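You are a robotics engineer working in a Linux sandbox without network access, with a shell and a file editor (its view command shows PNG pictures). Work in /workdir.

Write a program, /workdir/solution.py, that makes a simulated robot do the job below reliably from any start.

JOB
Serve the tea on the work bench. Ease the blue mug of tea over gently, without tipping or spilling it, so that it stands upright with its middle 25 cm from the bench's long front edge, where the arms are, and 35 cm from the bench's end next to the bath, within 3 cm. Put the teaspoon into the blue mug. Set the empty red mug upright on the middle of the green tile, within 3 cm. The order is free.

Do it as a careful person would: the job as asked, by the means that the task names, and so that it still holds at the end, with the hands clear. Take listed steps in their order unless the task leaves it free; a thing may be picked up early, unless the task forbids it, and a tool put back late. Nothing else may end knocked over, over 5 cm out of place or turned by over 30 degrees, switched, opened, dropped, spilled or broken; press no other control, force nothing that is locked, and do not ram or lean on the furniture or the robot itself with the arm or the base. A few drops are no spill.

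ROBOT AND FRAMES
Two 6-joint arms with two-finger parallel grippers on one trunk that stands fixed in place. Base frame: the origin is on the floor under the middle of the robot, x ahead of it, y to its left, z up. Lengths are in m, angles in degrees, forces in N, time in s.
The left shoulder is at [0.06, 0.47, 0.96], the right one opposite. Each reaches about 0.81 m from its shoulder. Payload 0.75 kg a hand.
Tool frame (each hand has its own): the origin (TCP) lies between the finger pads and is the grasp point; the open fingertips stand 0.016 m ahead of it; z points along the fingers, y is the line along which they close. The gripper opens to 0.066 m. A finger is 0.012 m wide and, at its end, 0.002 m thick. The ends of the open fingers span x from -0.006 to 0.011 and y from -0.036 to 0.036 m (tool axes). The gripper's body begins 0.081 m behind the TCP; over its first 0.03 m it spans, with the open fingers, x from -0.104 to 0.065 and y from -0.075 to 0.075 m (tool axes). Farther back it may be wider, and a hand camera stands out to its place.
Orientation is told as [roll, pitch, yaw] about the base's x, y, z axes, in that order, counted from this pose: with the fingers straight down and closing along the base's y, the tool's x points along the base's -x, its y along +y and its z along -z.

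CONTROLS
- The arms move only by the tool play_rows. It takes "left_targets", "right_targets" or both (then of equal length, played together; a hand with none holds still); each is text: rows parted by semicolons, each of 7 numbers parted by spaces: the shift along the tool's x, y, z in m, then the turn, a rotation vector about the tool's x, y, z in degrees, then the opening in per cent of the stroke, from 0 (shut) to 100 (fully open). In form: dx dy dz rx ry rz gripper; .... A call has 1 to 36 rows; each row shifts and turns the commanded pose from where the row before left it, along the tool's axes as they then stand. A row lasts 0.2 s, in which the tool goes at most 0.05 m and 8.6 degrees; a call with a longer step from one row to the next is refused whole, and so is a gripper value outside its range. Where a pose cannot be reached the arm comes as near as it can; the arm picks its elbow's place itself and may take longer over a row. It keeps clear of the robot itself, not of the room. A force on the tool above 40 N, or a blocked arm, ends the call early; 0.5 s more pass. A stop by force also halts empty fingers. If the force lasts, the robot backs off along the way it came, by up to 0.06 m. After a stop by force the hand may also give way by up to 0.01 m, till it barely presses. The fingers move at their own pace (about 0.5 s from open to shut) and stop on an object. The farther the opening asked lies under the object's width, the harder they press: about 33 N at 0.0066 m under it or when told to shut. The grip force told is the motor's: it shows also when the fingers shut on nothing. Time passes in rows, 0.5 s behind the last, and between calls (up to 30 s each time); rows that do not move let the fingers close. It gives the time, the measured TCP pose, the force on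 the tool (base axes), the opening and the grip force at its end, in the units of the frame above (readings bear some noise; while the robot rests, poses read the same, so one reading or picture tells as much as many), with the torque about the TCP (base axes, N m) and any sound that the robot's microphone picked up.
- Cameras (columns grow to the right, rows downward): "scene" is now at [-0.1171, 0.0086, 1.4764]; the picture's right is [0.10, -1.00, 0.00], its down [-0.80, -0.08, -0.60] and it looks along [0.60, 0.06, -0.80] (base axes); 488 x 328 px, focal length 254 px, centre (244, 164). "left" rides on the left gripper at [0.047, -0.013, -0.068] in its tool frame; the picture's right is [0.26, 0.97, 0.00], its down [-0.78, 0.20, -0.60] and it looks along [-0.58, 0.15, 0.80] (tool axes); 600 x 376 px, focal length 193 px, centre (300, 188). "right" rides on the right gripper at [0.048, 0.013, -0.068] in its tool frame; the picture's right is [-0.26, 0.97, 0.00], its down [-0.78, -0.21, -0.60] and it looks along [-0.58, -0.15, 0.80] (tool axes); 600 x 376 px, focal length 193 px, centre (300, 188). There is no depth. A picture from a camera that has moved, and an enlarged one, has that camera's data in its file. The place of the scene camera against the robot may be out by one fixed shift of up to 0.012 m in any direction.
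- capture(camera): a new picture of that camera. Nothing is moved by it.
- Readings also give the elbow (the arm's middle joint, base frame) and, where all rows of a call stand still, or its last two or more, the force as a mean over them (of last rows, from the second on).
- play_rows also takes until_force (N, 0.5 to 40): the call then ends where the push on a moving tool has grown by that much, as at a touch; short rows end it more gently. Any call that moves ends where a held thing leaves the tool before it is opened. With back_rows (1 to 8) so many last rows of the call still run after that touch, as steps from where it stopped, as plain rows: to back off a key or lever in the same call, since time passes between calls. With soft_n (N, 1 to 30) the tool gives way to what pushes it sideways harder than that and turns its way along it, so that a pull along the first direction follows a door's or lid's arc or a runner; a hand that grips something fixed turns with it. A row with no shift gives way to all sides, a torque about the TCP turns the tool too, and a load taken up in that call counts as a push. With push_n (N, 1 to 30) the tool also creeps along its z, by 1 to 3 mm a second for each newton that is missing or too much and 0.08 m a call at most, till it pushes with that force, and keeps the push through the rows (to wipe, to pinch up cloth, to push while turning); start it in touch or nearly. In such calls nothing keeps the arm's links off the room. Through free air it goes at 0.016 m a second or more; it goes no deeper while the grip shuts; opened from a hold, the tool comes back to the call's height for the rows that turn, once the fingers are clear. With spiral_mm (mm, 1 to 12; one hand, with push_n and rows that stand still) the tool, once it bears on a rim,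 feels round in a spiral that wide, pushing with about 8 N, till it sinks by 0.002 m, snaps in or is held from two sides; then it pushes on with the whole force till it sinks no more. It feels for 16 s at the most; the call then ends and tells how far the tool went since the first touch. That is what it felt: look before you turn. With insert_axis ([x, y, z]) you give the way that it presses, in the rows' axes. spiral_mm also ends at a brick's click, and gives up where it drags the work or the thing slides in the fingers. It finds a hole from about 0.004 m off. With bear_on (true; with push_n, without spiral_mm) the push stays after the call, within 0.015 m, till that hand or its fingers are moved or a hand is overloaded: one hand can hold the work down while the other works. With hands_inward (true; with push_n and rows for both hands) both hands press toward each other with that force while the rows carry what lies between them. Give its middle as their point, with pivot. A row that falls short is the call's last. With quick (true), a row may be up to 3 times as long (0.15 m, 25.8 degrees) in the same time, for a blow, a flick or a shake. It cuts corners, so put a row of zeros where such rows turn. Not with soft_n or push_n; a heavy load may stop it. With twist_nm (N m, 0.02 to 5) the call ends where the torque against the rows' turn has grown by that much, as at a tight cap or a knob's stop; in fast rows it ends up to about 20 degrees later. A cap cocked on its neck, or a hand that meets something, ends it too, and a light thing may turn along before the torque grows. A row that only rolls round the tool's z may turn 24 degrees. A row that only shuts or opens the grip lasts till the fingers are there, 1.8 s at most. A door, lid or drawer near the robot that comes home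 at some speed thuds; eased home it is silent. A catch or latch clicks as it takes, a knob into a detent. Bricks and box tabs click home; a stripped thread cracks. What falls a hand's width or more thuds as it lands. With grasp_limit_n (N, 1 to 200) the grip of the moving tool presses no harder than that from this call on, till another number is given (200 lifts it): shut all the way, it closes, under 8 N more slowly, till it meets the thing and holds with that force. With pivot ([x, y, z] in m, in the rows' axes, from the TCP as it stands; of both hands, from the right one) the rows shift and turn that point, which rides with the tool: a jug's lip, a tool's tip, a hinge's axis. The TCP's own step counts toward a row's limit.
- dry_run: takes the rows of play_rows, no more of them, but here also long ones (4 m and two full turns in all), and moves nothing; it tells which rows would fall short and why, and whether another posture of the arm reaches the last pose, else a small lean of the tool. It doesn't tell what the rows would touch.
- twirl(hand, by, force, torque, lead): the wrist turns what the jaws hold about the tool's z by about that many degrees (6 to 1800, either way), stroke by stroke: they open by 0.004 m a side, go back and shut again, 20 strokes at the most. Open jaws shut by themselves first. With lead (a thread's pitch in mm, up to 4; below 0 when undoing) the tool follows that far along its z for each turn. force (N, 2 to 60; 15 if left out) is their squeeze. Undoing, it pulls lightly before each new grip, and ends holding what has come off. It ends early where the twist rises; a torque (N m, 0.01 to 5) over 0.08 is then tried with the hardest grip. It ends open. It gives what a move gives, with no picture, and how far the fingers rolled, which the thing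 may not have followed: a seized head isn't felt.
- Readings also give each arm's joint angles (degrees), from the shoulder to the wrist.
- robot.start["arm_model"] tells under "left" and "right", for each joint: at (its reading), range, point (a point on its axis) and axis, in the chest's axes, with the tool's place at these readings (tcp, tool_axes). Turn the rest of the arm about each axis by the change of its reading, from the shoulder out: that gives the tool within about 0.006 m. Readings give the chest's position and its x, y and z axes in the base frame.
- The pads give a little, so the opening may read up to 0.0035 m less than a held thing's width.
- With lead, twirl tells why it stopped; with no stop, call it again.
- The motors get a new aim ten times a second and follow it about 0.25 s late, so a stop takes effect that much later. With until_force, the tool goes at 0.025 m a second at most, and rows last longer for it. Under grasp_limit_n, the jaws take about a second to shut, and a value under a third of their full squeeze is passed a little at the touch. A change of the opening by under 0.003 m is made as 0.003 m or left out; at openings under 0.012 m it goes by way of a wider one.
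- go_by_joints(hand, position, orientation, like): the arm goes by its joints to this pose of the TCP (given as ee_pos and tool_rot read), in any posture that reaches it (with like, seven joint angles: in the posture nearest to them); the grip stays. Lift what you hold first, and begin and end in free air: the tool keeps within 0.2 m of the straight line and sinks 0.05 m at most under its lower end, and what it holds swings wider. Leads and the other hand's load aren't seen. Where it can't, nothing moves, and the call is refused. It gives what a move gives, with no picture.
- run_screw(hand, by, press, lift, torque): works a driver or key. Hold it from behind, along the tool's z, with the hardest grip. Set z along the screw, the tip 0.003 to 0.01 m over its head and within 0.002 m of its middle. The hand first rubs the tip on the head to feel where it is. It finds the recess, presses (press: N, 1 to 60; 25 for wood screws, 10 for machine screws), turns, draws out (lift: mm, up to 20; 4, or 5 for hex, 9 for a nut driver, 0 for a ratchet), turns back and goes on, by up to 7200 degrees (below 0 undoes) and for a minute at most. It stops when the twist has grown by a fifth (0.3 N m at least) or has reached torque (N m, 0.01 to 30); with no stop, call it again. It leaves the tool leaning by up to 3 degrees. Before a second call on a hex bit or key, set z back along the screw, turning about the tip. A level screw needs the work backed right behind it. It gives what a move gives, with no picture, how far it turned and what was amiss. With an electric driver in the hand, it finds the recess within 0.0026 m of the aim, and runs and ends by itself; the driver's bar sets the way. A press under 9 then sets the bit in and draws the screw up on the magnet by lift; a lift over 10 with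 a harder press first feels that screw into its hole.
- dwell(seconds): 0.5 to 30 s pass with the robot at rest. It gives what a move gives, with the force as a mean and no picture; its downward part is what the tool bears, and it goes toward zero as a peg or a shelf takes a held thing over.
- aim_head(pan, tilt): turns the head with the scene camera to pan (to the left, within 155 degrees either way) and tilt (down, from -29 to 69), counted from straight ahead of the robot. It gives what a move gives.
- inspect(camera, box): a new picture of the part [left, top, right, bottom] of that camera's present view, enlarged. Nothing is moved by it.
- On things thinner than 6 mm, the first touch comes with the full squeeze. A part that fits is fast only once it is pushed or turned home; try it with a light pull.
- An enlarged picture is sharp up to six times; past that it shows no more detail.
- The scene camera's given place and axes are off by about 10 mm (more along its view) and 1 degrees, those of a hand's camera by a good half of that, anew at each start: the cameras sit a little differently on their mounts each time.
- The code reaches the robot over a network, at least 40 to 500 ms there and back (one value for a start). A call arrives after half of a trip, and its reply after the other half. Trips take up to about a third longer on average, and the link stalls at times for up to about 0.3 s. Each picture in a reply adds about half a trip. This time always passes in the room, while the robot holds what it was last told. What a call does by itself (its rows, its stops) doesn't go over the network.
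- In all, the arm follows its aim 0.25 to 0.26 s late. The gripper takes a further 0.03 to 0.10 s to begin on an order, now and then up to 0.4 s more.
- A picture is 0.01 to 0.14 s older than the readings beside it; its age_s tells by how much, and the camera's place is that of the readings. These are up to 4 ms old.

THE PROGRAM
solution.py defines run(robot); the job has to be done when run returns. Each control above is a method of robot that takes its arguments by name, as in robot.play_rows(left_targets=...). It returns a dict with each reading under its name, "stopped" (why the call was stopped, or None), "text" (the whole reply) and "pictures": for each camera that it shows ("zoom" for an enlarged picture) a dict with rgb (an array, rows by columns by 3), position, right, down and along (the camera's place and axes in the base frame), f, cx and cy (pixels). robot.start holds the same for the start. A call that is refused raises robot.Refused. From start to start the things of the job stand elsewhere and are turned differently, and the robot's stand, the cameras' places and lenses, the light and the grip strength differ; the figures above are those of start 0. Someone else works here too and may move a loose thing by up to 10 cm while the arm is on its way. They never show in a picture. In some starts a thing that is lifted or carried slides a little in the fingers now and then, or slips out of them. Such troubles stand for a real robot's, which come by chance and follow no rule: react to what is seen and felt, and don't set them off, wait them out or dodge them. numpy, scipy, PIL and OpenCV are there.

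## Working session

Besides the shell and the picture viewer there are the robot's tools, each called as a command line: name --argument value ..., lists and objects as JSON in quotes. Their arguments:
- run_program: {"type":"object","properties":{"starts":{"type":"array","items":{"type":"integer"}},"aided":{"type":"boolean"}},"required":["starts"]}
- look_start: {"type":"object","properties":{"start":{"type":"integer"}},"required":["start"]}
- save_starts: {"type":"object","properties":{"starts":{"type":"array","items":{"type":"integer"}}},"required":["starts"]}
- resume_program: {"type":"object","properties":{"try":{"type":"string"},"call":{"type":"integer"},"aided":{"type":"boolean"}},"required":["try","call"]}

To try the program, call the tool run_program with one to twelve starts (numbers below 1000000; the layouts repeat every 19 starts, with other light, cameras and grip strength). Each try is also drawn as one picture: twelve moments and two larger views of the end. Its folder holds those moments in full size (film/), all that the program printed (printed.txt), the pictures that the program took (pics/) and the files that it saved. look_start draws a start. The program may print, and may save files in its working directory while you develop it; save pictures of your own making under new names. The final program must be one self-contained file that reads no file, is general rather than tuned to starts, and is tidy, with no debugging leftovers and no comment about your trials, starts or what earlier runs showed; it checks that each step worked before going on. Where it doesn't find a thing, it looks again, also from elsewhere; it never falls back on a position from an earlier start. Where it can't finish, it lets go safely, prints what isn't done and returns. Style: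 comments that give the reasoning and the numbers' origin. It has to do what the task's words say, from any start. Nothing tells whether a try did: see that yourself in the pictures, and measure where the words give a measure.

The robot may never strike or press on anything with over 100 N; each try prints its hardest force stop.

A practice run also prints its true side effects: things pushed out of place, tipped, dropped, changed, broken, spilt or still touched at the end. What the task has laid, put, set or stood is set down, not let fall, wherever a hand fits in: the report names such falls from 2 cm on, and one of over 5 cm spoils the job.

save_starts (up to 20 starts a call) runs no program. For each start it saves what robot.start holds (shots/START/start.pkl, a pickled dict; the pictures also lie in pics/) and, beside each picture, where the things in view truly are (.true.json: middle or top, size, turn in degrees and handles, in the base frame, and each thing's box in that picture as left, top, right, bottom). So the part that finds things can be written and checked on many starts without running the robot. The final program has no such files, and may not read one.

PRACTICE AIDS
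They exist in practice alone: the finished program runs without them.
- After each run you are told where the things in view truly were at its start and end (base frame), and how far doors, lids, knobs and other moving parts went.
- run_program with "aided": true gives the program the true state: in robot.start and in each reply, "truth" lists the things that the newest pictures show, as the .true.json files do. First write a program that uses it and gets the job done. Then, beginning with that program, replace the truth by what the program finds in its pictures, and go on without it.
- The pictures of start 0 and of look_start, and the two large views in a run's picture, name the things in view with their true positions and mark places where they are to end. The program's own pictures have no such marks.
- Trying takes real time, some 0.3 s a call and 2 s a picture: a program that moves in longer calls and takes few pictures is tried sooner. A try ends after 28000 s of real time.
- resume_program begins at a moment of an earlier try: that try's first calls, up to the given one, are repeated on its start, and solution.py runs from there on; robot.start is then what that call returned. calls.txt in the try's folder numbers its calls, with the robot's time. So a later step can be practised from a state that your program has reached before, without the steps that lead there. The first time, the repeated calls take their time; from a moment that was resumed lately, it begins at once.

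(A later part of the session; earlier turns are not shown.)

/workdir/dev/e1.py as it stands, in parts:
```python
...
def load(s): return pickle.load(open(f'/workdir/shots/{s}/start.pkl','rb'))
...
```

```bash
cd /workdir; head -c 5500 runs/002_start0/printed.txt | tail -c 4200; ls runs/002_start0 runs/002_start0/pics; head -20 runs/002_start0/calls.txt | cut -c1-200
```

```text
_elbow: [0.001, 0.4621, 1.26]
right_ee_pos: [0.3005, -0.4706, 1.158]
right_tool_rot: [-0.1, 0.5, -0.2]
right_wrist_force: [-0.7, 1.0, -2.2]
right_ft_torque: [0.01, -0.34, -0.01]
right_width: 0.066
right_grip_force: 0.0
right_joint angles: [0.0, -19.2, 0.0, 90.7, -0.1, 109.0, 0.1]
right_elbow: [0.018, -0.4701, 1.2633]
left joints allow a turn about the tool's z of: [160.0, -180.0]
chest position: [0.0001, -0.0001, 0.9599]
chest axes: [[1.0, 0.0, 0.0], [0.0, 1.0, 0.0], [0.0, 0.0, 1.0]]
head pan, tilt: [5.5, 53.1]
dict_keys(['stopped', 'text', 'time_s', 'left_ee_pos', 'left_tool_rot', 'left_wrist_force', 'left_ft_torque', 'left_width', 'left_grip_force', 'left_joint angles', 'left_elbow', 'right_ee_pos', 'right_tool_rot', 'right_wrist_force', 'right_ft_torque', 'right_width', 'right_grip_force', 'right_joint angles', 'right_elbow', "left joints allow a turn about the tool's z of", 'chest position', 'chest axes', 'head pan, tilt', 'truth', 'pictures']) dict_keys([])
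 right t 3.3 cmd [ 0.28 -0.5   1.16] err mm [ 4.   0.2 -1.4] rot [ 0.   0.4 -0.2] F [11.2, -1.4, 9.3] w 0.066 0.1 stop None
zero right t 4.3 cmd [ 0.28 -0.5   1.16] err mm [ 3.6 -0.3 -1.4] rot [ 0.   0.4 -0.1] F [10.4, 0.1, 7.8] w 0.066 0.1 stop None
zero right t 5.4 cmd [ 0.28 -0.5   1.16] err mm [ 3.4 -0.3 -1.8] rot [ 0.1  0.4 -0.1] F [10.6, 0.3, 7.6] w 0.066 0.0 stop None
zero right t 6.4 cmd [ 0.28 -0.5   1.16] err mm [ 3.2 -0.3 -1.9] rot [ 0.1  0.5 -0.1] F [9.7, -0.1, 6.9] w 0.066 0.1 stop None
fw right t 7.6 cmd [ 0.33 -0.5   1.16] err mm [-4.4 -1.5 -0.2] rot [ 0.1  0.4 -0.1] F [-11.4, 0.6, -10.4] w 0.066 0.1 stop None
bk right t 8.9 cmd [ 0.28 -0.5   1.16] err mm [ 5.6 -1.2 -0.7] rot [0.  0.3 0. ] F [10.7, 0.4, 8.0] w 0.066 0.1 stop None
fw right t 10.1 cmd [ 0.33 -0.5   1.16] err mm [-4.1 -0.4 -1.6] rot [ 0.1  0.4 -0.1] F [-10.9, -0.2, -9.4] w 0.066 0.0 stop None
bk right t 11.4 cmd [ 0.28 -0.5   1.16] err mm [ 5.   0.5 -1.4] rot [ 0.1  0.3 -0. ] F [9.9, 0.3, 8.0] w 0.066 0.1 stop None
fw right t 12.6 cmd [ 0.33 -0.5   1.16] err mm [-4.5  0.1 -0.7] rot [ 0.1  0.4 -0. ] F [-10.5, -0.9, -10.2] w 0.066 0.1 stop None
bk right t 13.8 cmd [ 0.28 -0.5   1.16] err mm [ 4.8  0.4 -0.9] rot [ 0.1  0.3 -0. ] F [10.2, -0.1, 8.7] w 0.066 0.1 stop None
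time_s: 15.2
left_ee_pos: [0.2799, 0.5019, 1.1596]
left_tool_rot: [-0.5, 0.3, 0.1]
left_wrist_force: [0.1, -0.3, -1.4]
left_ft_torque: [0.03, -0.1, 0.01]
left_width: 0.066
left_grip_force: 0.2
left_joint angles: [-8.7, -22.4, 0.0, 93.1, 0.5, 109.7, -8.4]
left_elbow: [0.0011, 0.461, 1.2601]
right_ee_pos: [0.284, -0.4999, 1.1587]
right_tool_rot: [0.1, 0.4, -0.1]
right_wrist_force: [10.5, -0.7, 8.2]
right_ft_torque: [-0.12, -0.28, -0.05]
right_width: 0.066
right_grip_force: 0.0
right_joint angles: [-7.6, -21.8, 0.0, 92.8, 0.0, 109.4, -7.6]
right_elbow: [0.0039, -0.4628, 1.2609]
chest position: [0.0001, -0.0001, 0.9599]
chest axes: [[1.0, 0.0, 0.0], [0.0, 1.0, 0.0], [0.0, 0.0, 1.0]]
head pan, tilt: [0.1, 48.1] dict_keys([])
taken
2.98 times; it has an f, cx and cy of its own {'position': array([-0.1103,  0.0002,  1.4845]), 'right': array([ 0.002, -1.   ,  0.   ]), 'down': array([-0.7445, -0.0015, -0.6676]), 'along': array([ 0.6676,  0.0013, -0.7445]), 'f': 756.5, 'cx': 494.5, 'cy': 280.3, 'age_s': 0.033, 'rgb': (328, 488, 3)}
4.10 times; it has an f, cx and cy of its own {'position': array([-0.1103,  0.0002,  1.4845]), 'right': array([ 0.002, -1.   ,  0.   ]), 'down': array([-0.7445, -0.0015, -0.6676]), 'along': array([ 0.6676,  0.0013, -0.7445]), 'f': 1040.2, 'cx': 260.4, 'cy': 262.4, 'age_s': 0.033, 'rgb': (328, 488, 3)}
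1.64 times; it has an f, cx and cy of its own {'position': array([-0.1103,  0.0002,  1.4845]), 'right': array([ 0.002, -1.   ,  0.   ]), 'down': array([-0.7445, -0.0015, -0.6676]), 'along': array([ 0.6676,  0.0013, -0.7445]), 'f': 416.1, 'cx': 87.8, 'cy': 105.0, 'age_s': 0.033, 'rgb': (328, 488, 3)}
1.00 times; it has an f, cx and cy of its own {'position': array([-0.1103,  0.0002,  1.4845]), 'right': array([ 0.002, -1.   ,  0.   ]), 'down': array([-0.7445, -0.0015, -0.6676]), 'along': array([ 0.6676,  0.0013, -0.7445]), 'f': 253.7, 'cx': 244.0, 'cy': 164.0, 'age_s': 0.036, 'rgb': (328, 488, 3)}
spoon right truns/002_start0:
calls.txt
film
film.png
pics
printed.txt
solution.py

runs/002_start0/pics:
000_left.json
000_left.png
000_right.json
000_right.png
000_scene.json
000_scene.png
015_scene.json
015_scene.png
016_zoom.json
016_zoom.png
017_zoom.json
017_zoom.png
018_zoom.json
018_zoom.png
019_zoom.json
019_zoom.png
021_right.json
021_right.png
024_right.json
024_right.png
026_right.json
026_right.png
029_right.json
029_right.png
034_left.json
034_left.png
037_left.json
037_left.png
039_left.json
039_left.png
041_left.json
041_left.png
045_left.json
045_left.png
047_left.json
047_left.png
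1 2.1 s play_rows
2 3.3 s play_rows
3 4.3 s play_rows
4 5.4 s play_rows
5 6.4 s play_rows
6 7.6 s play_rows
7 8.9 s play_rows
8 10.1 s play_rows
9 11.4 s play_rows
10 12.6 s play_rows
11 13.8 s play_rows
12 15.2 s aim_head
13 15.6 s capture
14 16.1 s inspect
15 16.6 s inspect
16 17.1 s inspect
17 17.6 s inspect
18 20.6 s play_rows
19 20.9 s capture
20 22.5 s play_rows
```

```bash
cd /workdir; cat > dev/tile.py <<'E'
import sys,cv2,numpy as np
# usage: tile.py out cols scale files...
out,cols,sc=sys.argv[1],int(sys.argv[2]),float(sys.argv[3]); fs=sys.argv[4:]
ims=[cv2.resize(cv2.imread(f),None,fx=sc,fy=sc,interpolation=cv2.INTER_CUBIC if sc>1 else cv2.INTER_AREA) for f in fs]
H=max(i.shape[0] for i in ims);W=max(i.shape[1] for i in ims)
rows=-(-len(ims)//cols); M=np.zeros((rows*H,cols*W,3),np.uint8)
for k,(i,f) in enumerate(zip(ims,fs)):
    cv2.putText(i,f.split('/')[-1][:-4],(4,16),0,0.55,(0,255,255),1)
    M[k//cols*H:k//cols*H+i.shape[0],k%cols*W:k%cols*W+i.shape[1]]=i
cv2.imwrite(out,M)
E
P=runs/002_start0/pics; python3 dev/tile.py dev/o.png 2 1.5 $P/015_scene.png $P/016_zoom.png $P/017_zoom.png $P/018_zoom.png; python3 dev/tile.py dev/o2.png 3 1 $P/02*_right.png $P/03*_left.png $P/04*_left.png
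```

```text
(no output)
```

View /workdir/dev/o.png

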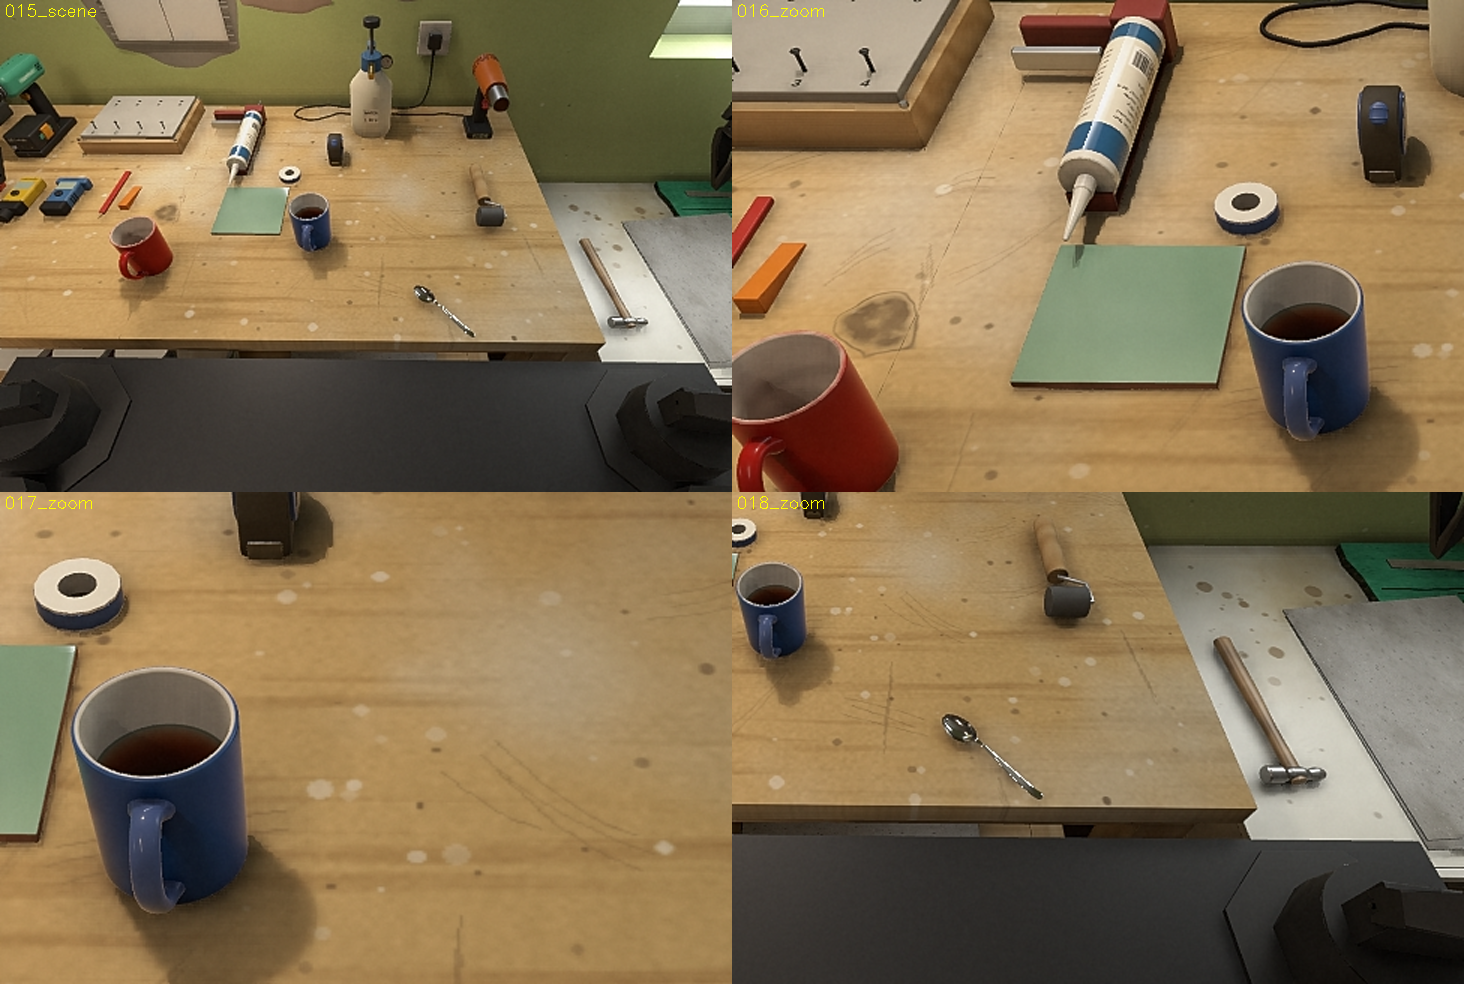

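View /workdir/dev/o2.png

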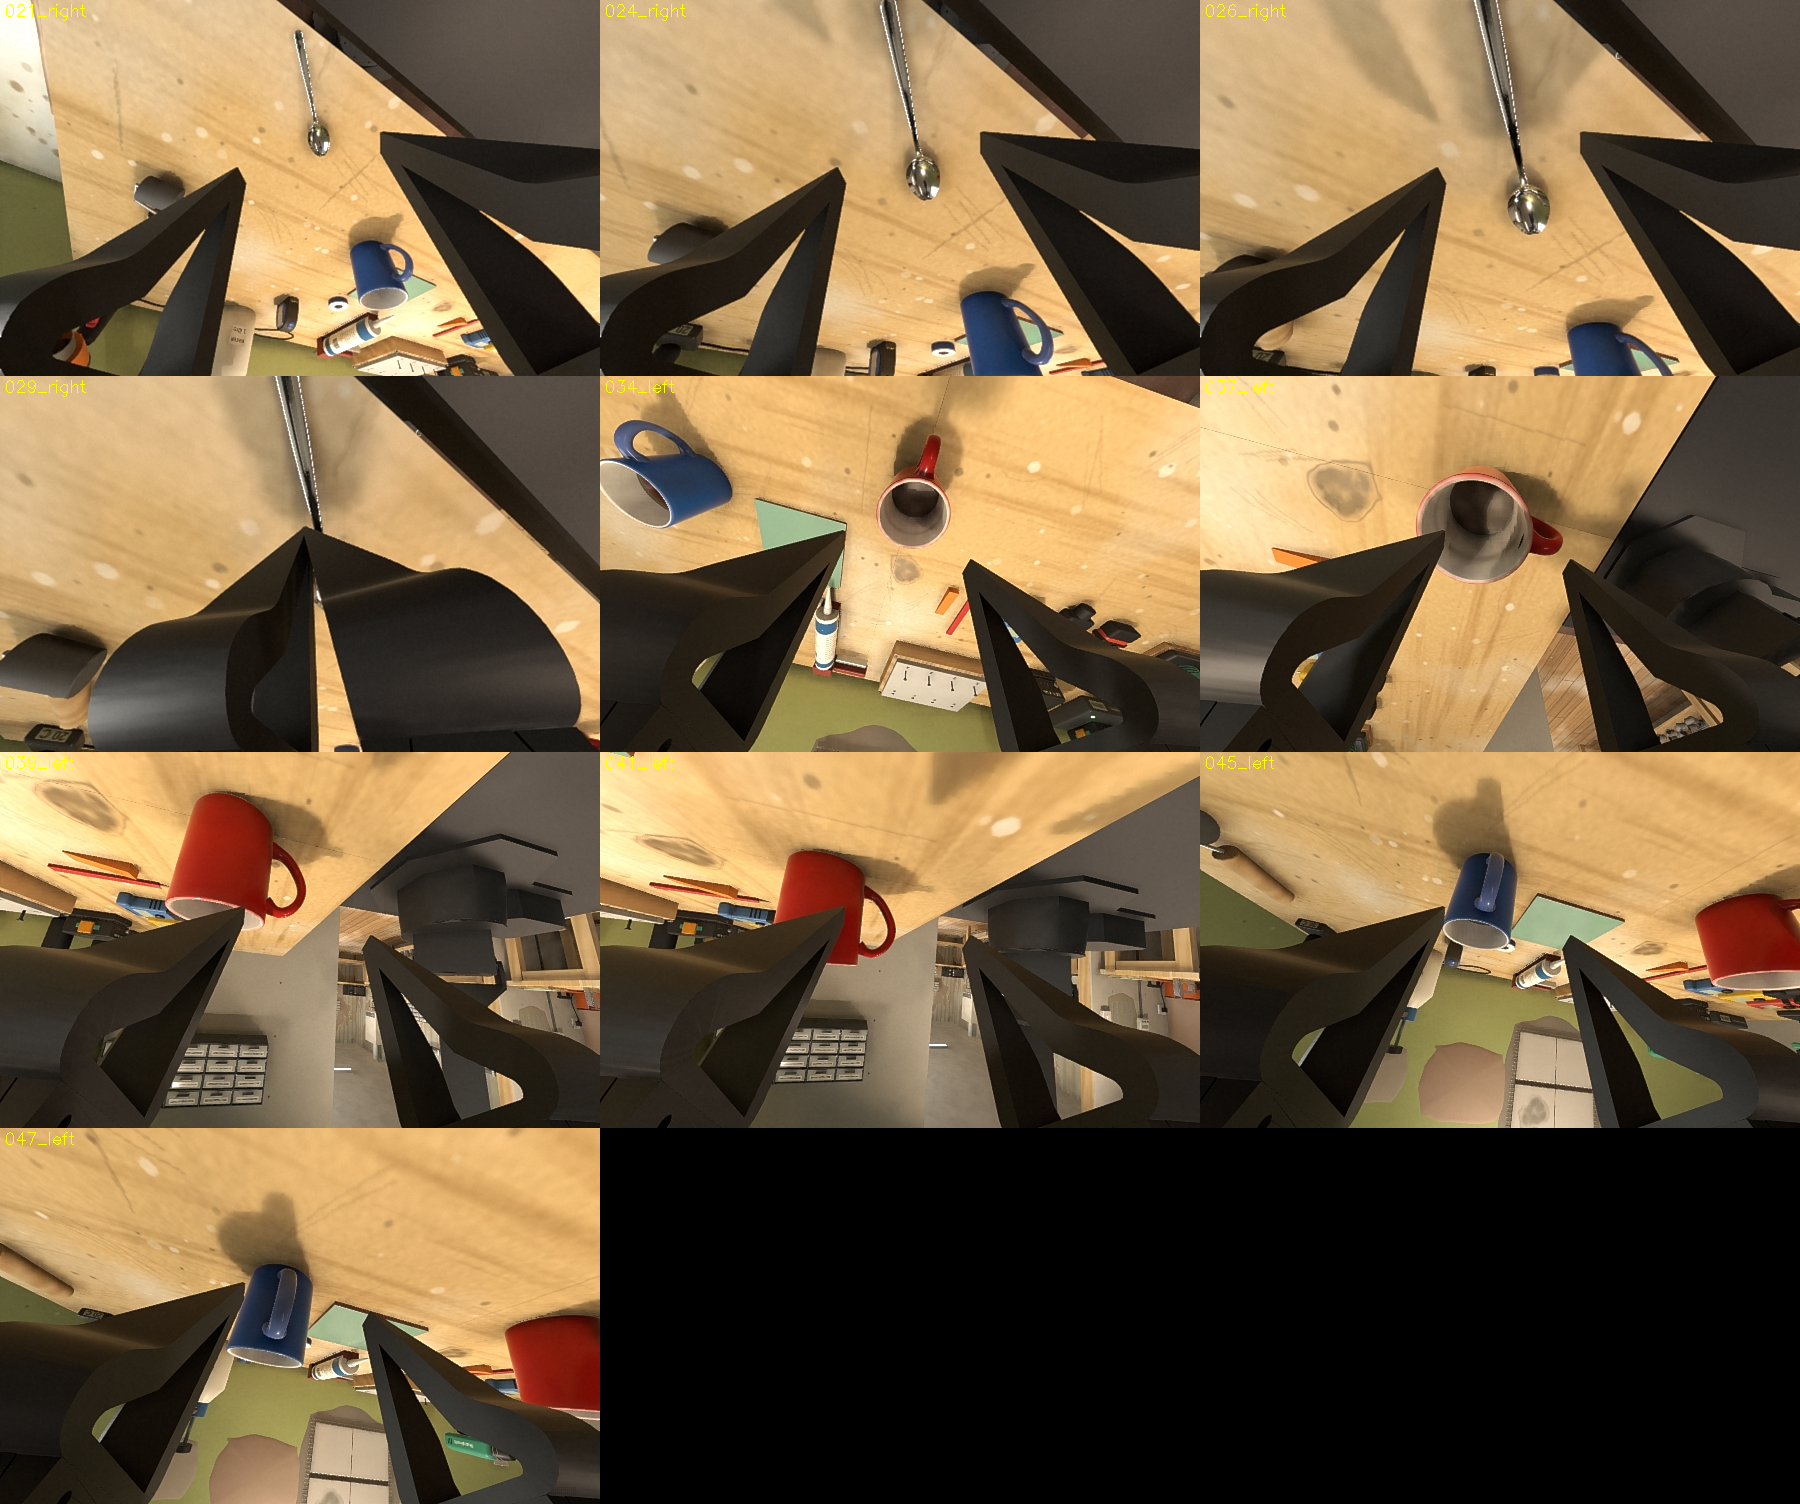

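```bash
cd /workdir; cat > dev/vis0.py <<'E'
import numpy as np, cv2, json, glob
from scipy.spatial.transform import Rotation as Rot
np.set_printoptions(precision=4,suppress=True,linewidth=160)
def loadpic(f):
    p=json.load(open(f[:-4]+'.json'))
    for k in('position','right','down','along'): p[k]=np.array(p[k])
    p['rgb']=np.ascontiguousarray(cv2.imread(f)[:,:,::-1]); return p
def proj(p,P):
    d=np.asarray(P)-p['position']; z=d@p['along']; return np.stack([p['cx']+p['f']*(d@p['right'])/z,p['cy']+p['f']*(d@p['down'])/z],-1)
def back(p,uv,z):
    uv=np.asarray(uv,float); r=p['along']+((uv[...,0]-p['cx'])/p['f'])[...,None]*p['right']+((uv[...,1]-p['cy'])/p['f'])[...,None]*p['down']
    return p['position']+r*((z-p['position'][2])/r[...,2])[...,None]
E
cat > dev/e2.py <<'E'
from vis0 import *
ims=[]
for n in ['021_right','026_right','034_left','039_left','045_left','047_left']:
    p=loadpic(f'../runs/002_start0/pics/{n}.png'); K=2
    b=cv2.resize(np.ascontiguousarray(p['rgb'][:,:,::-1]),None,fx=K,fy=K,interpolation=cv2.INTER_CUBIC)
    def line(P,col=(0,255,0)):
        P=np.array(P)
        if ((P-p['position'])@p['along']).min()>0.01: cv2.polylines(b,[(proj(p,P)*K).astype(np.int32)],False,col,1)
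    th=np.linspace(0,6.3,40)
    for c in([0.42,0.102],[0.351,0.42]):
        for z in(.86,.955): line(np.stack([c[0]+.039*np.cos(th),c[1]+.039*np.sin(th),th*0+z],-1))
        line([[c[0]-.039,c[1],.955],[c[0]-.077,c[1],.955],[c[0]-.077,c[1],.86]])
    line([[.52+a*.075,.25+b_*.075,.867] for a,b_ in((1,1),(1,-1),(-1,-1),(-1,1),(1,1))])
    line([[.258-.0495,-.154-.0495,.865],[.258+.0495,-.154+.0495,.865]],(255,0,255))
    line([[.2,y,.86] for y in(-.43,-.1)]); line([[.2,y,.86] for y in(.3,.6)])
    ims.append(b[:560,150:1050])
cv2.imwrite('o.png',np.vstack([np.hstack(ims[i:i+2]) for i in(0,2,4)]))
E
cd dev; python3 e2.py
```

```text
(no output)
```

View /workdir/dev/o.png

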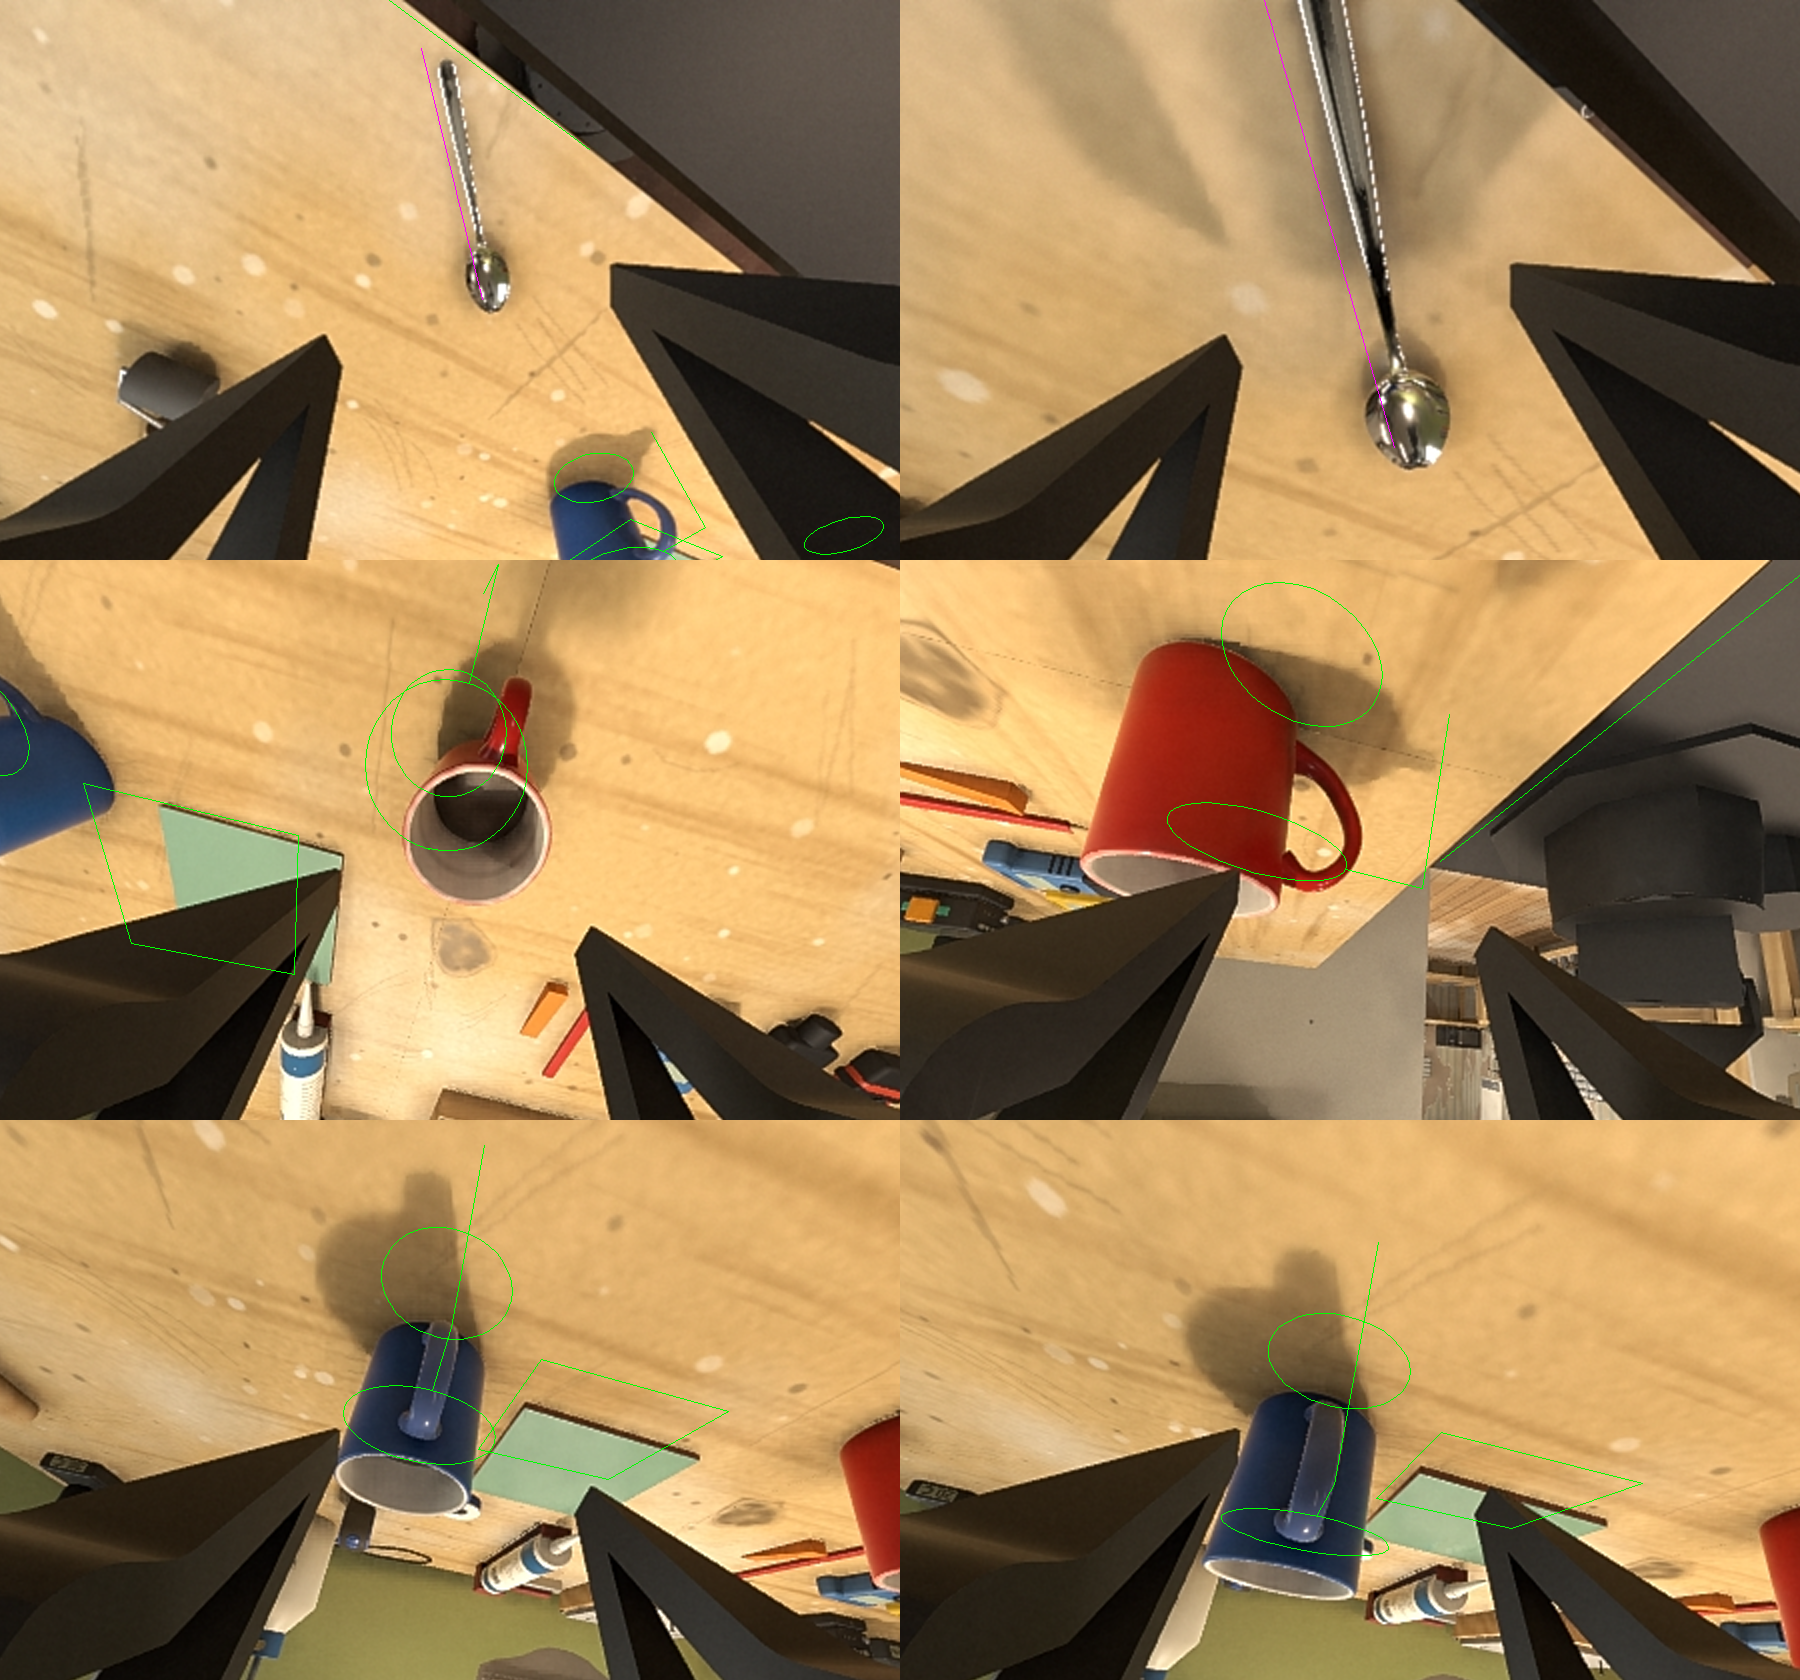

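```bash
cd /workdir/dev; cat > e3.py <<'E'
from vis0 import *
p=loadpic('../runs/002_start0/pics/016_zoom.png')
k=1/1.5
c=np.array([[1057-732,245],[1245-732,246],[1218-732,383],[1011-732,382]])*k
print(back(p,c,.867), back(p,c,.867).mean(0))
r=np.array([[1242-732,305],[1368-732,298],[1305-732,262],[1305-732,343]])*k
print(back(p,r,.955))
p=loadpic('../runs/002_start0/pics/018_zoom.png')
c=np.array([[1256-732,808-492],[735-732,803-492],[1125-732,495-492],[944-732,716-492],[1041-732,796-492]])*k
print(back(p,c,.86))
E
python3 e3.py
```

```text
[[0.6427 0.3553 0.867 ]
 [0.6417 0.1956 0.867 ]
 [0.4809 0.194  0.867 ]
 [0.4817 0.3502 0.867 ]] [0.5617 0.2738 0.867 ]
[[0.4711 0.1612 0.955 ]
 [0.4785 0.0747 0.955 ]
 [0.5167 0.1223 0.955 ]
 [0.4337 0.1139 0.955 ]]
[[ 0.2175 -0.4286  0.86  ]
 [ 0.2224  0.1426  0.86  ]
 [ 0.8091 -0.4494  0.86  ]
 [ 0.3403 -0.0974  0.86  ]
 [ 0.2316 -0.196   0.86  ]]
```

```bash
cd /workdir/dev; cat > e4.py <<'E'
from vis0 import *
from scipy.optimize import least_squares
from scipy import ndimage as ndi
def mask(rgb,col):
    r,g,b=[rgb[...,i].astype(float) for i in range(3)]
    if col=='red': return (r>2.0*g+8)&(r>2*b)
    return (b>1.25*r+6)&(b>1.1*g)
def outline(c,Rb=.0385,Rt=.039,H=.095,zb=.002):
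    d=np.hypot(c[0],c[1]); a0=np.arctan2(c[1],c[0]); h=np.arccos(min(.039/d,1))
    a=a0+np.linspace(-h,h,25)
    P=[np.stack([Rt*np.cos(a),Rt*np.sin(a),a*0+H-.001],-1),np.stack([Rb*np.cos(a),Rb*np.sin(a),a*0+zb],-1)]
    z=np.linspace(.008,.09,15)
    for s in(-1,1): P.append(np.stack([z*0+.039*np.cos(a0+s*h),z*0+.039*np.sin(a0+s*h),z],-1))
    return np.vstack(P)
out=[]
for n,col,c0 in [('039_left','red',(.37,.42)),('041_left','red',(.37,.42)),('024_right','blue',(.439,.102)),('021_right','blue',(.439,.102)),('045_left','blue',(.439,.102)),('017_zoom','blue',(.475,.118))]:
    p=loadpic(f'../runs/002_start0/pics/{n}.png'); m=mask(p['rgb'],col)
    m=cv2.morphologyEx(m.astype(np.uint8),cv2.MORPH_OPEN,np.ones((2,2)))>0
    sd=ndi.distance_transform_edt(~m)-ndi.distance_transform_edt(m); sd-=np.sign(sd)*.5
    def W(x,P): return P@Rot.from_rotvec([x[3],x[4],0]).as_matrix().T+x[:3]
    def res(x):
        c=(p['position']-x[:3])@Rot.from_rotvec([x[3],x[4],0]).as_matrix()
        uv=proj(p,W(x,outline(c))); return np.r_[ndi.map_coordinates(sd,uv[:,::-1].T-.5,order=1,mode='nearest'),x[3:]/.1,(x[2]-.86)/.02]
    best=None
    for dx in(-.02,0,.02):
      for dy in (-.02,0,.02):
        x=np.array([c0[0]+dx,c0[1]+dy,.86,0,0])
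        for fs in(8,1): r=least_squares(res,x,loss='cauchy',f_scale=fs,x_scale=[.01,.01,.01,.1,.1]); x=r.x
        if best is None or r.cost<best.cost: best=r
    x=best.x; print(n,x[:3],np.degrees(x[3:]),best.cost)
    # resample on the handle plane y=0
    u,v=np.meshgrid(np.arange(-.09,.05,.00033),np.arange(.11,-.02,-.00033))
    uv=proj(p,W(x,np.stack([u,u*0,v],-1))).astype(np.float32)-.5
    im=cv2.remap(np.ascontiguousarray(p['rgb'][:,:,::-1]),uv[...,0],uv[...,1],cv2.INTER_CUBIC)
    for g in np.arange(-.09,.05,.01): cv2.line(im,(int((g+.09)/.00033),0),(int((g+.09)/.00033),999),(90,90,90) if abs(g)>.001 else (255,255,255),1)
    for g in np.arange(0,.11,.01): cv2.line(im,(0,int((.11-g)/.00033)),(999,int((.11-g)/.00033)),(90,90,90) if g else (255,255,255),1)
    c=(p['position']-x[:3])@Rot.from_rotvec([x[3],x[4],0]).as_matrix()
    uv=proj(p,W(x,outline(c))); cc=uv.mean(0); K=2.2
    b=cv2.warpAffine(np.ascontiguousarray(p['rgb'][:,:,::-1]),np.array([[K,0,im.shape[1]/2-K*(cc[0]-.5)],[0,K,im.shape[0]/2-K*(cc[1]-.5)]]),im.shape[1::-1],flags=cv2.INTER_CUBIC)
    for q in (uv-cc)*K+[im.shape[1]/2,im.shape[0]/2]: cv2.circle(b,tuple(int(round(t)) for t in q),1,(0,255,0),-1)
    out.append(np.hstack([im,b]))
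cv2.imwrite('o.png',np.vstack([np.hstack(out[i:i+2]) for i in(0,2,4)]))
E
python3 e4.py
```

```text
039_left [0.3797 0.3905 0.9437] [63.5676 -4.4958] 7.160074458579213
041_left [0.4464 1.996  0.7577] [84.4708 -4.4722] 4.5858199733578
024_right [0.4986 0.2001 0.8586] [ 54.9667 -39.5311] 5.528159434518978
021_right [0.6062 0.4804 0.61  ] [-106.0558   62.9595] 7.931545700534047
045_left [0.9283 0.0763 0.5002] [  2.056  133.1123] 13.646453905508253
017_zoom [0.4977 0.082  0.8606] [  7.3926 -46.3938] 15.877066887377415
```

View /workdir/dev/o.png

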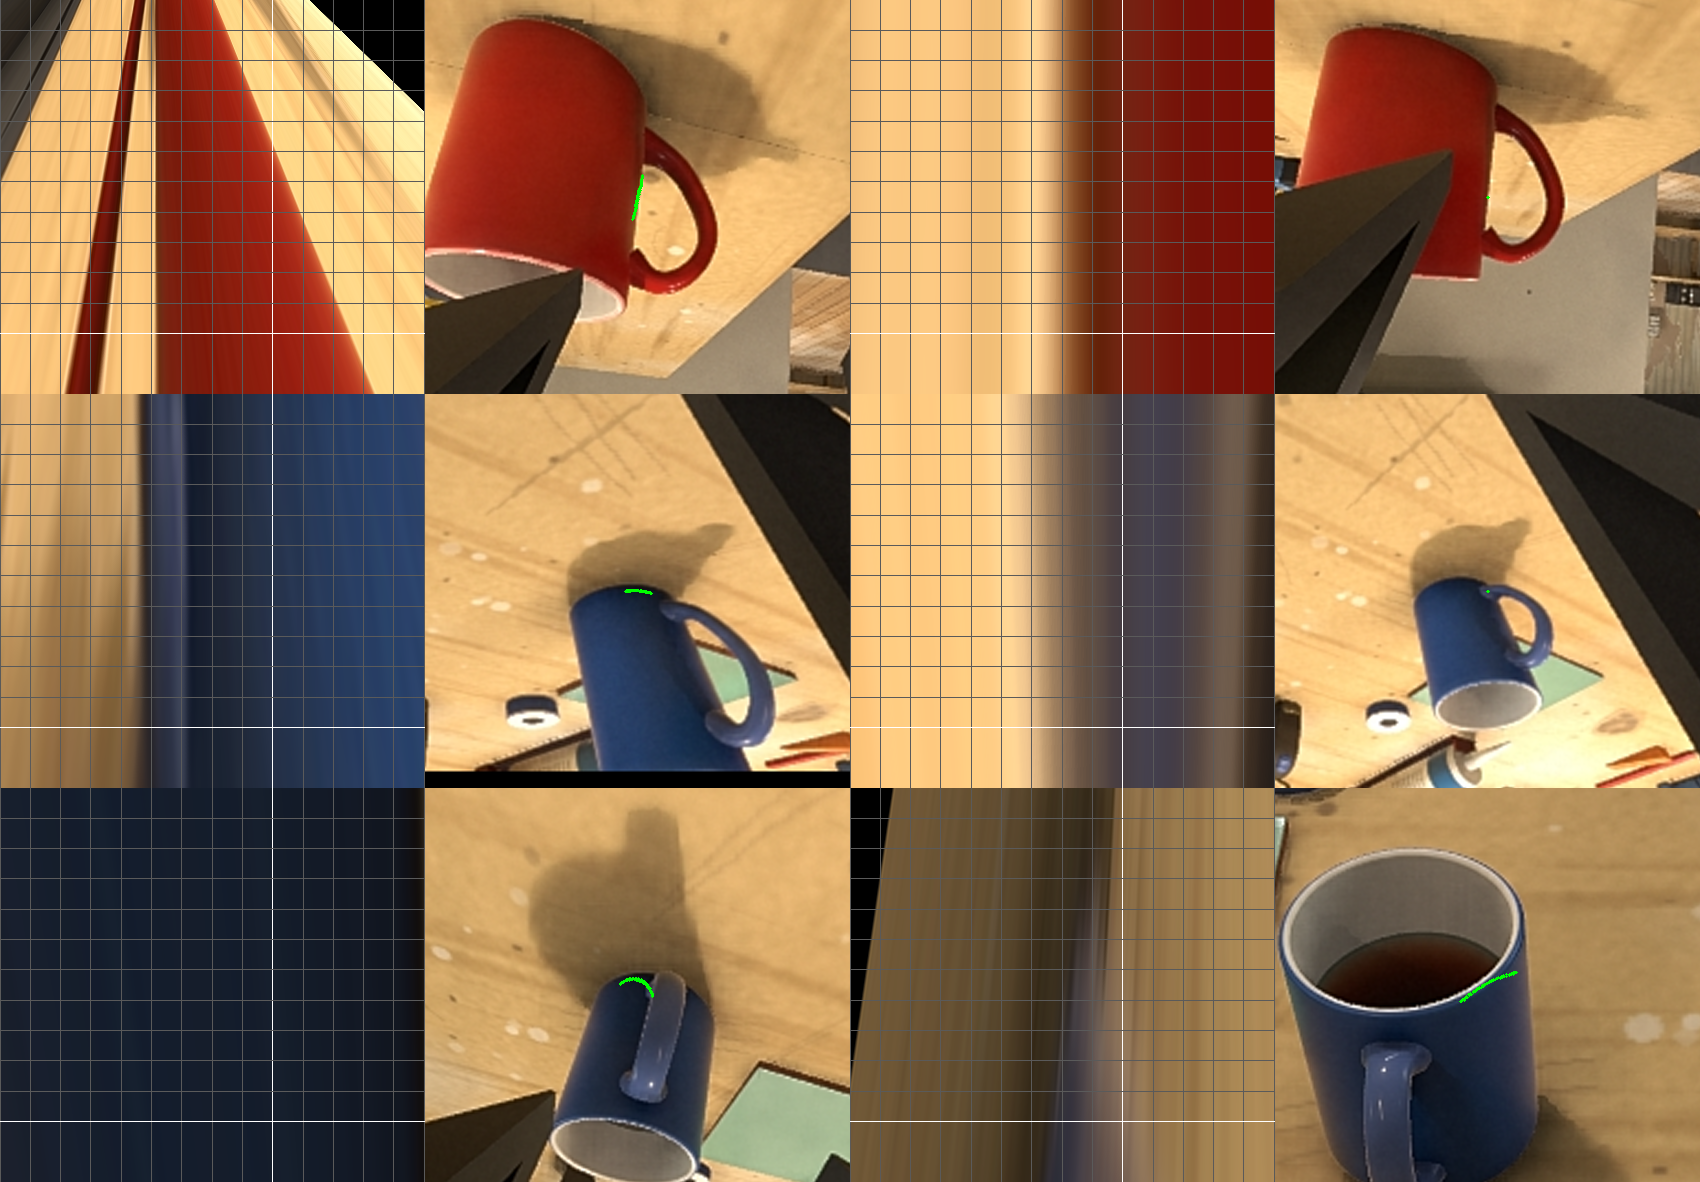

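```bash
cd /workdir/dev; cat > e4.py <<'E'
from vis0 import *
from scipy.optimize import least_squares
from scipy import ndimage as ndi
def soft(rgb,col):
    r,g,b=[rgb[...,i].astype(np.float32) for i in range(3)]
    if col=='red': return np.clip(((r-g)/(r+g+10)-.22)/.25,0,1)
    return np.clip(((b-r)/(r+b+10)+.08)/.2,0,1)
def outline(c,e,Rb,Rt=.039,H=.095,zb=.001):
    d=np.hypot(c[0],c[1]); a0=np.arctan2(c[1],c[0]); h=np.arccos(min(.039/d,1))
    a=a0+np.linspace(-h,h,25)*.9+e
    P=[np.stack([Rt*np.cos(a),Rt*np.sin(a),a*0+H-.001],-1),np.stack([Rb*np.cos(a[::-1]-2*e),Rb*np.sin(a[::-1]-2*e),a*0+zb],-1)]
    z=np.linspace(.008,.09,15)
    for s in(-1,1): P.append(np.stack([z*0+.039*np.cos(a0+s*h),z*0+.039*np.sin(a0+s*h),z-s*e*.04],-1))
    return np.vstack(P)
def samp(I,uv): return ndi.map_coordinates(I,[uv[...,1]-.5,uv[...,0]-.5],order=1,mode='nearest')
out=[]
for n,col,c0 in [('039_left','red',(.37,.42)),('041_left','red',(.37,.42)),('024_right','blue',(.439,.102)),('021_right','blue',(.439,.102)),('045_left','blue',(.439,.102)),('017_zoom','blue',(.475,.118))]:
    p=loadpic(f'../runs/002_start0/pics/{n}.png'); S=soft(p['rgb'],col)
    def W(x,P): return P@Rot.from_rotvec([x[3],x[4],0]).as_matrix().T+x[:3]
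    def UV(x,e=0):
        c=(p['position']-x[:3])@Rot.from_rotvec([x[3],x[4],0]).as_matrix()
        return proj(p,W(x,outline(c,e,.0375)))
    def NN(x):
        uv=UV(x); t=UV(x,.01)-uv; t/=np.linalg.norm(t,axis=1)[:,None]; nn=np.stack([t[:,1],-t[:,0]],1)
        if ((uv-uv.mean(0))*nn).sum()<0: nn=-nn
        return uv,nn
    best=(-9,None)
    for dx in np.arange(-.05,.05,.005):
      for dy in np.arange(-.05,.05,.005):
        x=np.array([c0[0]+dx,c0[1]+dy,.86,0,0]); uv,nn=NN(x); k=np.array([2,5,8,11])[:,None,None]
        sc=(samp(S,uv-nn*k)-samp(S,uv+nn*k)).mean()
        if sc>best[0]: best=(sc,x)
    x=best[1]
    for rng in(14,10,6,4,3,3):
        uv,nn=NN(x); t=np.arange(-rng,rng+.01,.25)[:,None,None]
        resp=samp(S,uv+nn*(t-1.2))-samp(S,uv+nn*(t+1.2)); j=resp.argmax(0); w=np.clip(resp.max(0)-.3,0,.4)/.4; tg=uv+nn*t[j,0]
        for it in range(3):
            r=((UV(x)-tg)*nn).sum(1); ww=w/(1+(r/(rng/4))**2)
            x=least_squares(lambda x:np.r_[np.sqrt(ww)*((UV(x)-tg)*nn).sum(1),x[3:]/.1,(x[2]-.86)/.01],x,x_scale=[.01,.01,.01,.1,.1]).x
    print(n,x[:3],np.degrees(x[3:]),np.median(abs(r)))
    u,v=np.meshgrid(np.arange(-.09,.05,.00033),np.arange(.11,-.02,-.00033))
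    uv=proj(p,W(x,np.stack([u,u*0,v],-1))).astype(np.float32)-.5
    im=cv2.remap(np.ascontiguousarray(p['rgb'][:,:,::-1]),uv[...,0],uv[...,1],cv2.INTER_CUBIC)
    for g in np.arange(-.09,.05,.01): cv2.line(im,(int((g+.09)/.00033),0),(int((g+.09)/.00033),999),(90,90,90) if abs(g)>.001 else (255,255,255),1)
    for g in np.arange(0,.11,.01): cv2.line(im,(0,int((.11-g)/.00033)),(999,int((.11-g)/.00033)),(90,90,90) if g else (255,255,255),1)
    uv=UV(x); cc=uv.mean(0); K=2.2
    b=cv2.warpAffine(np.ascontiguousarray(p['rgb'][:,:,::-1]),np.array([[K,0,im.shape[1]/2-K*(cc[0]-.5)],[0,K,im.shape[0]/2-K*(cc[1]-.5)]]),im.shape[1::-1],flags=cv2.INTER_CUBIC)
    for q in (uv-cc)*K+[im.shape[1]/2,im.shape[0]/2]: cv2.circle(b,tuple(int(round(t)) for t in q),1,(0,255,0),-1)
    out.append(np.hstack([im,b]))
cv2.imwrite('o.png',np.vstack([np.hstack(out[i:i+2]) for i in(0,2,4)]))
E
python3 e4.py
```

```text
039_left [0.3867 0.4366 0.8829] [ 3.512 -4.134] 0.47242026236801926
041_left [0.3998 0.4643 0.8827] [ 29.7054 -14.6841] 2.014871974285348
024_right [0.4605 0.1336 0.8608] [ 3.2068 -0.74  ] 0.5553676749403345
021_right [0.4598 0.1277 0.8533] [-4.3634  2.8101] 0.2919231137921284
045_left [0.4751 0.1028 0.8705] [ 1.299  -0.1319] 0.4580001084328619
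017_zoom [0.4646 0.117  0.8692] [-0.6296  0.2943] 0.4745914082458583
```

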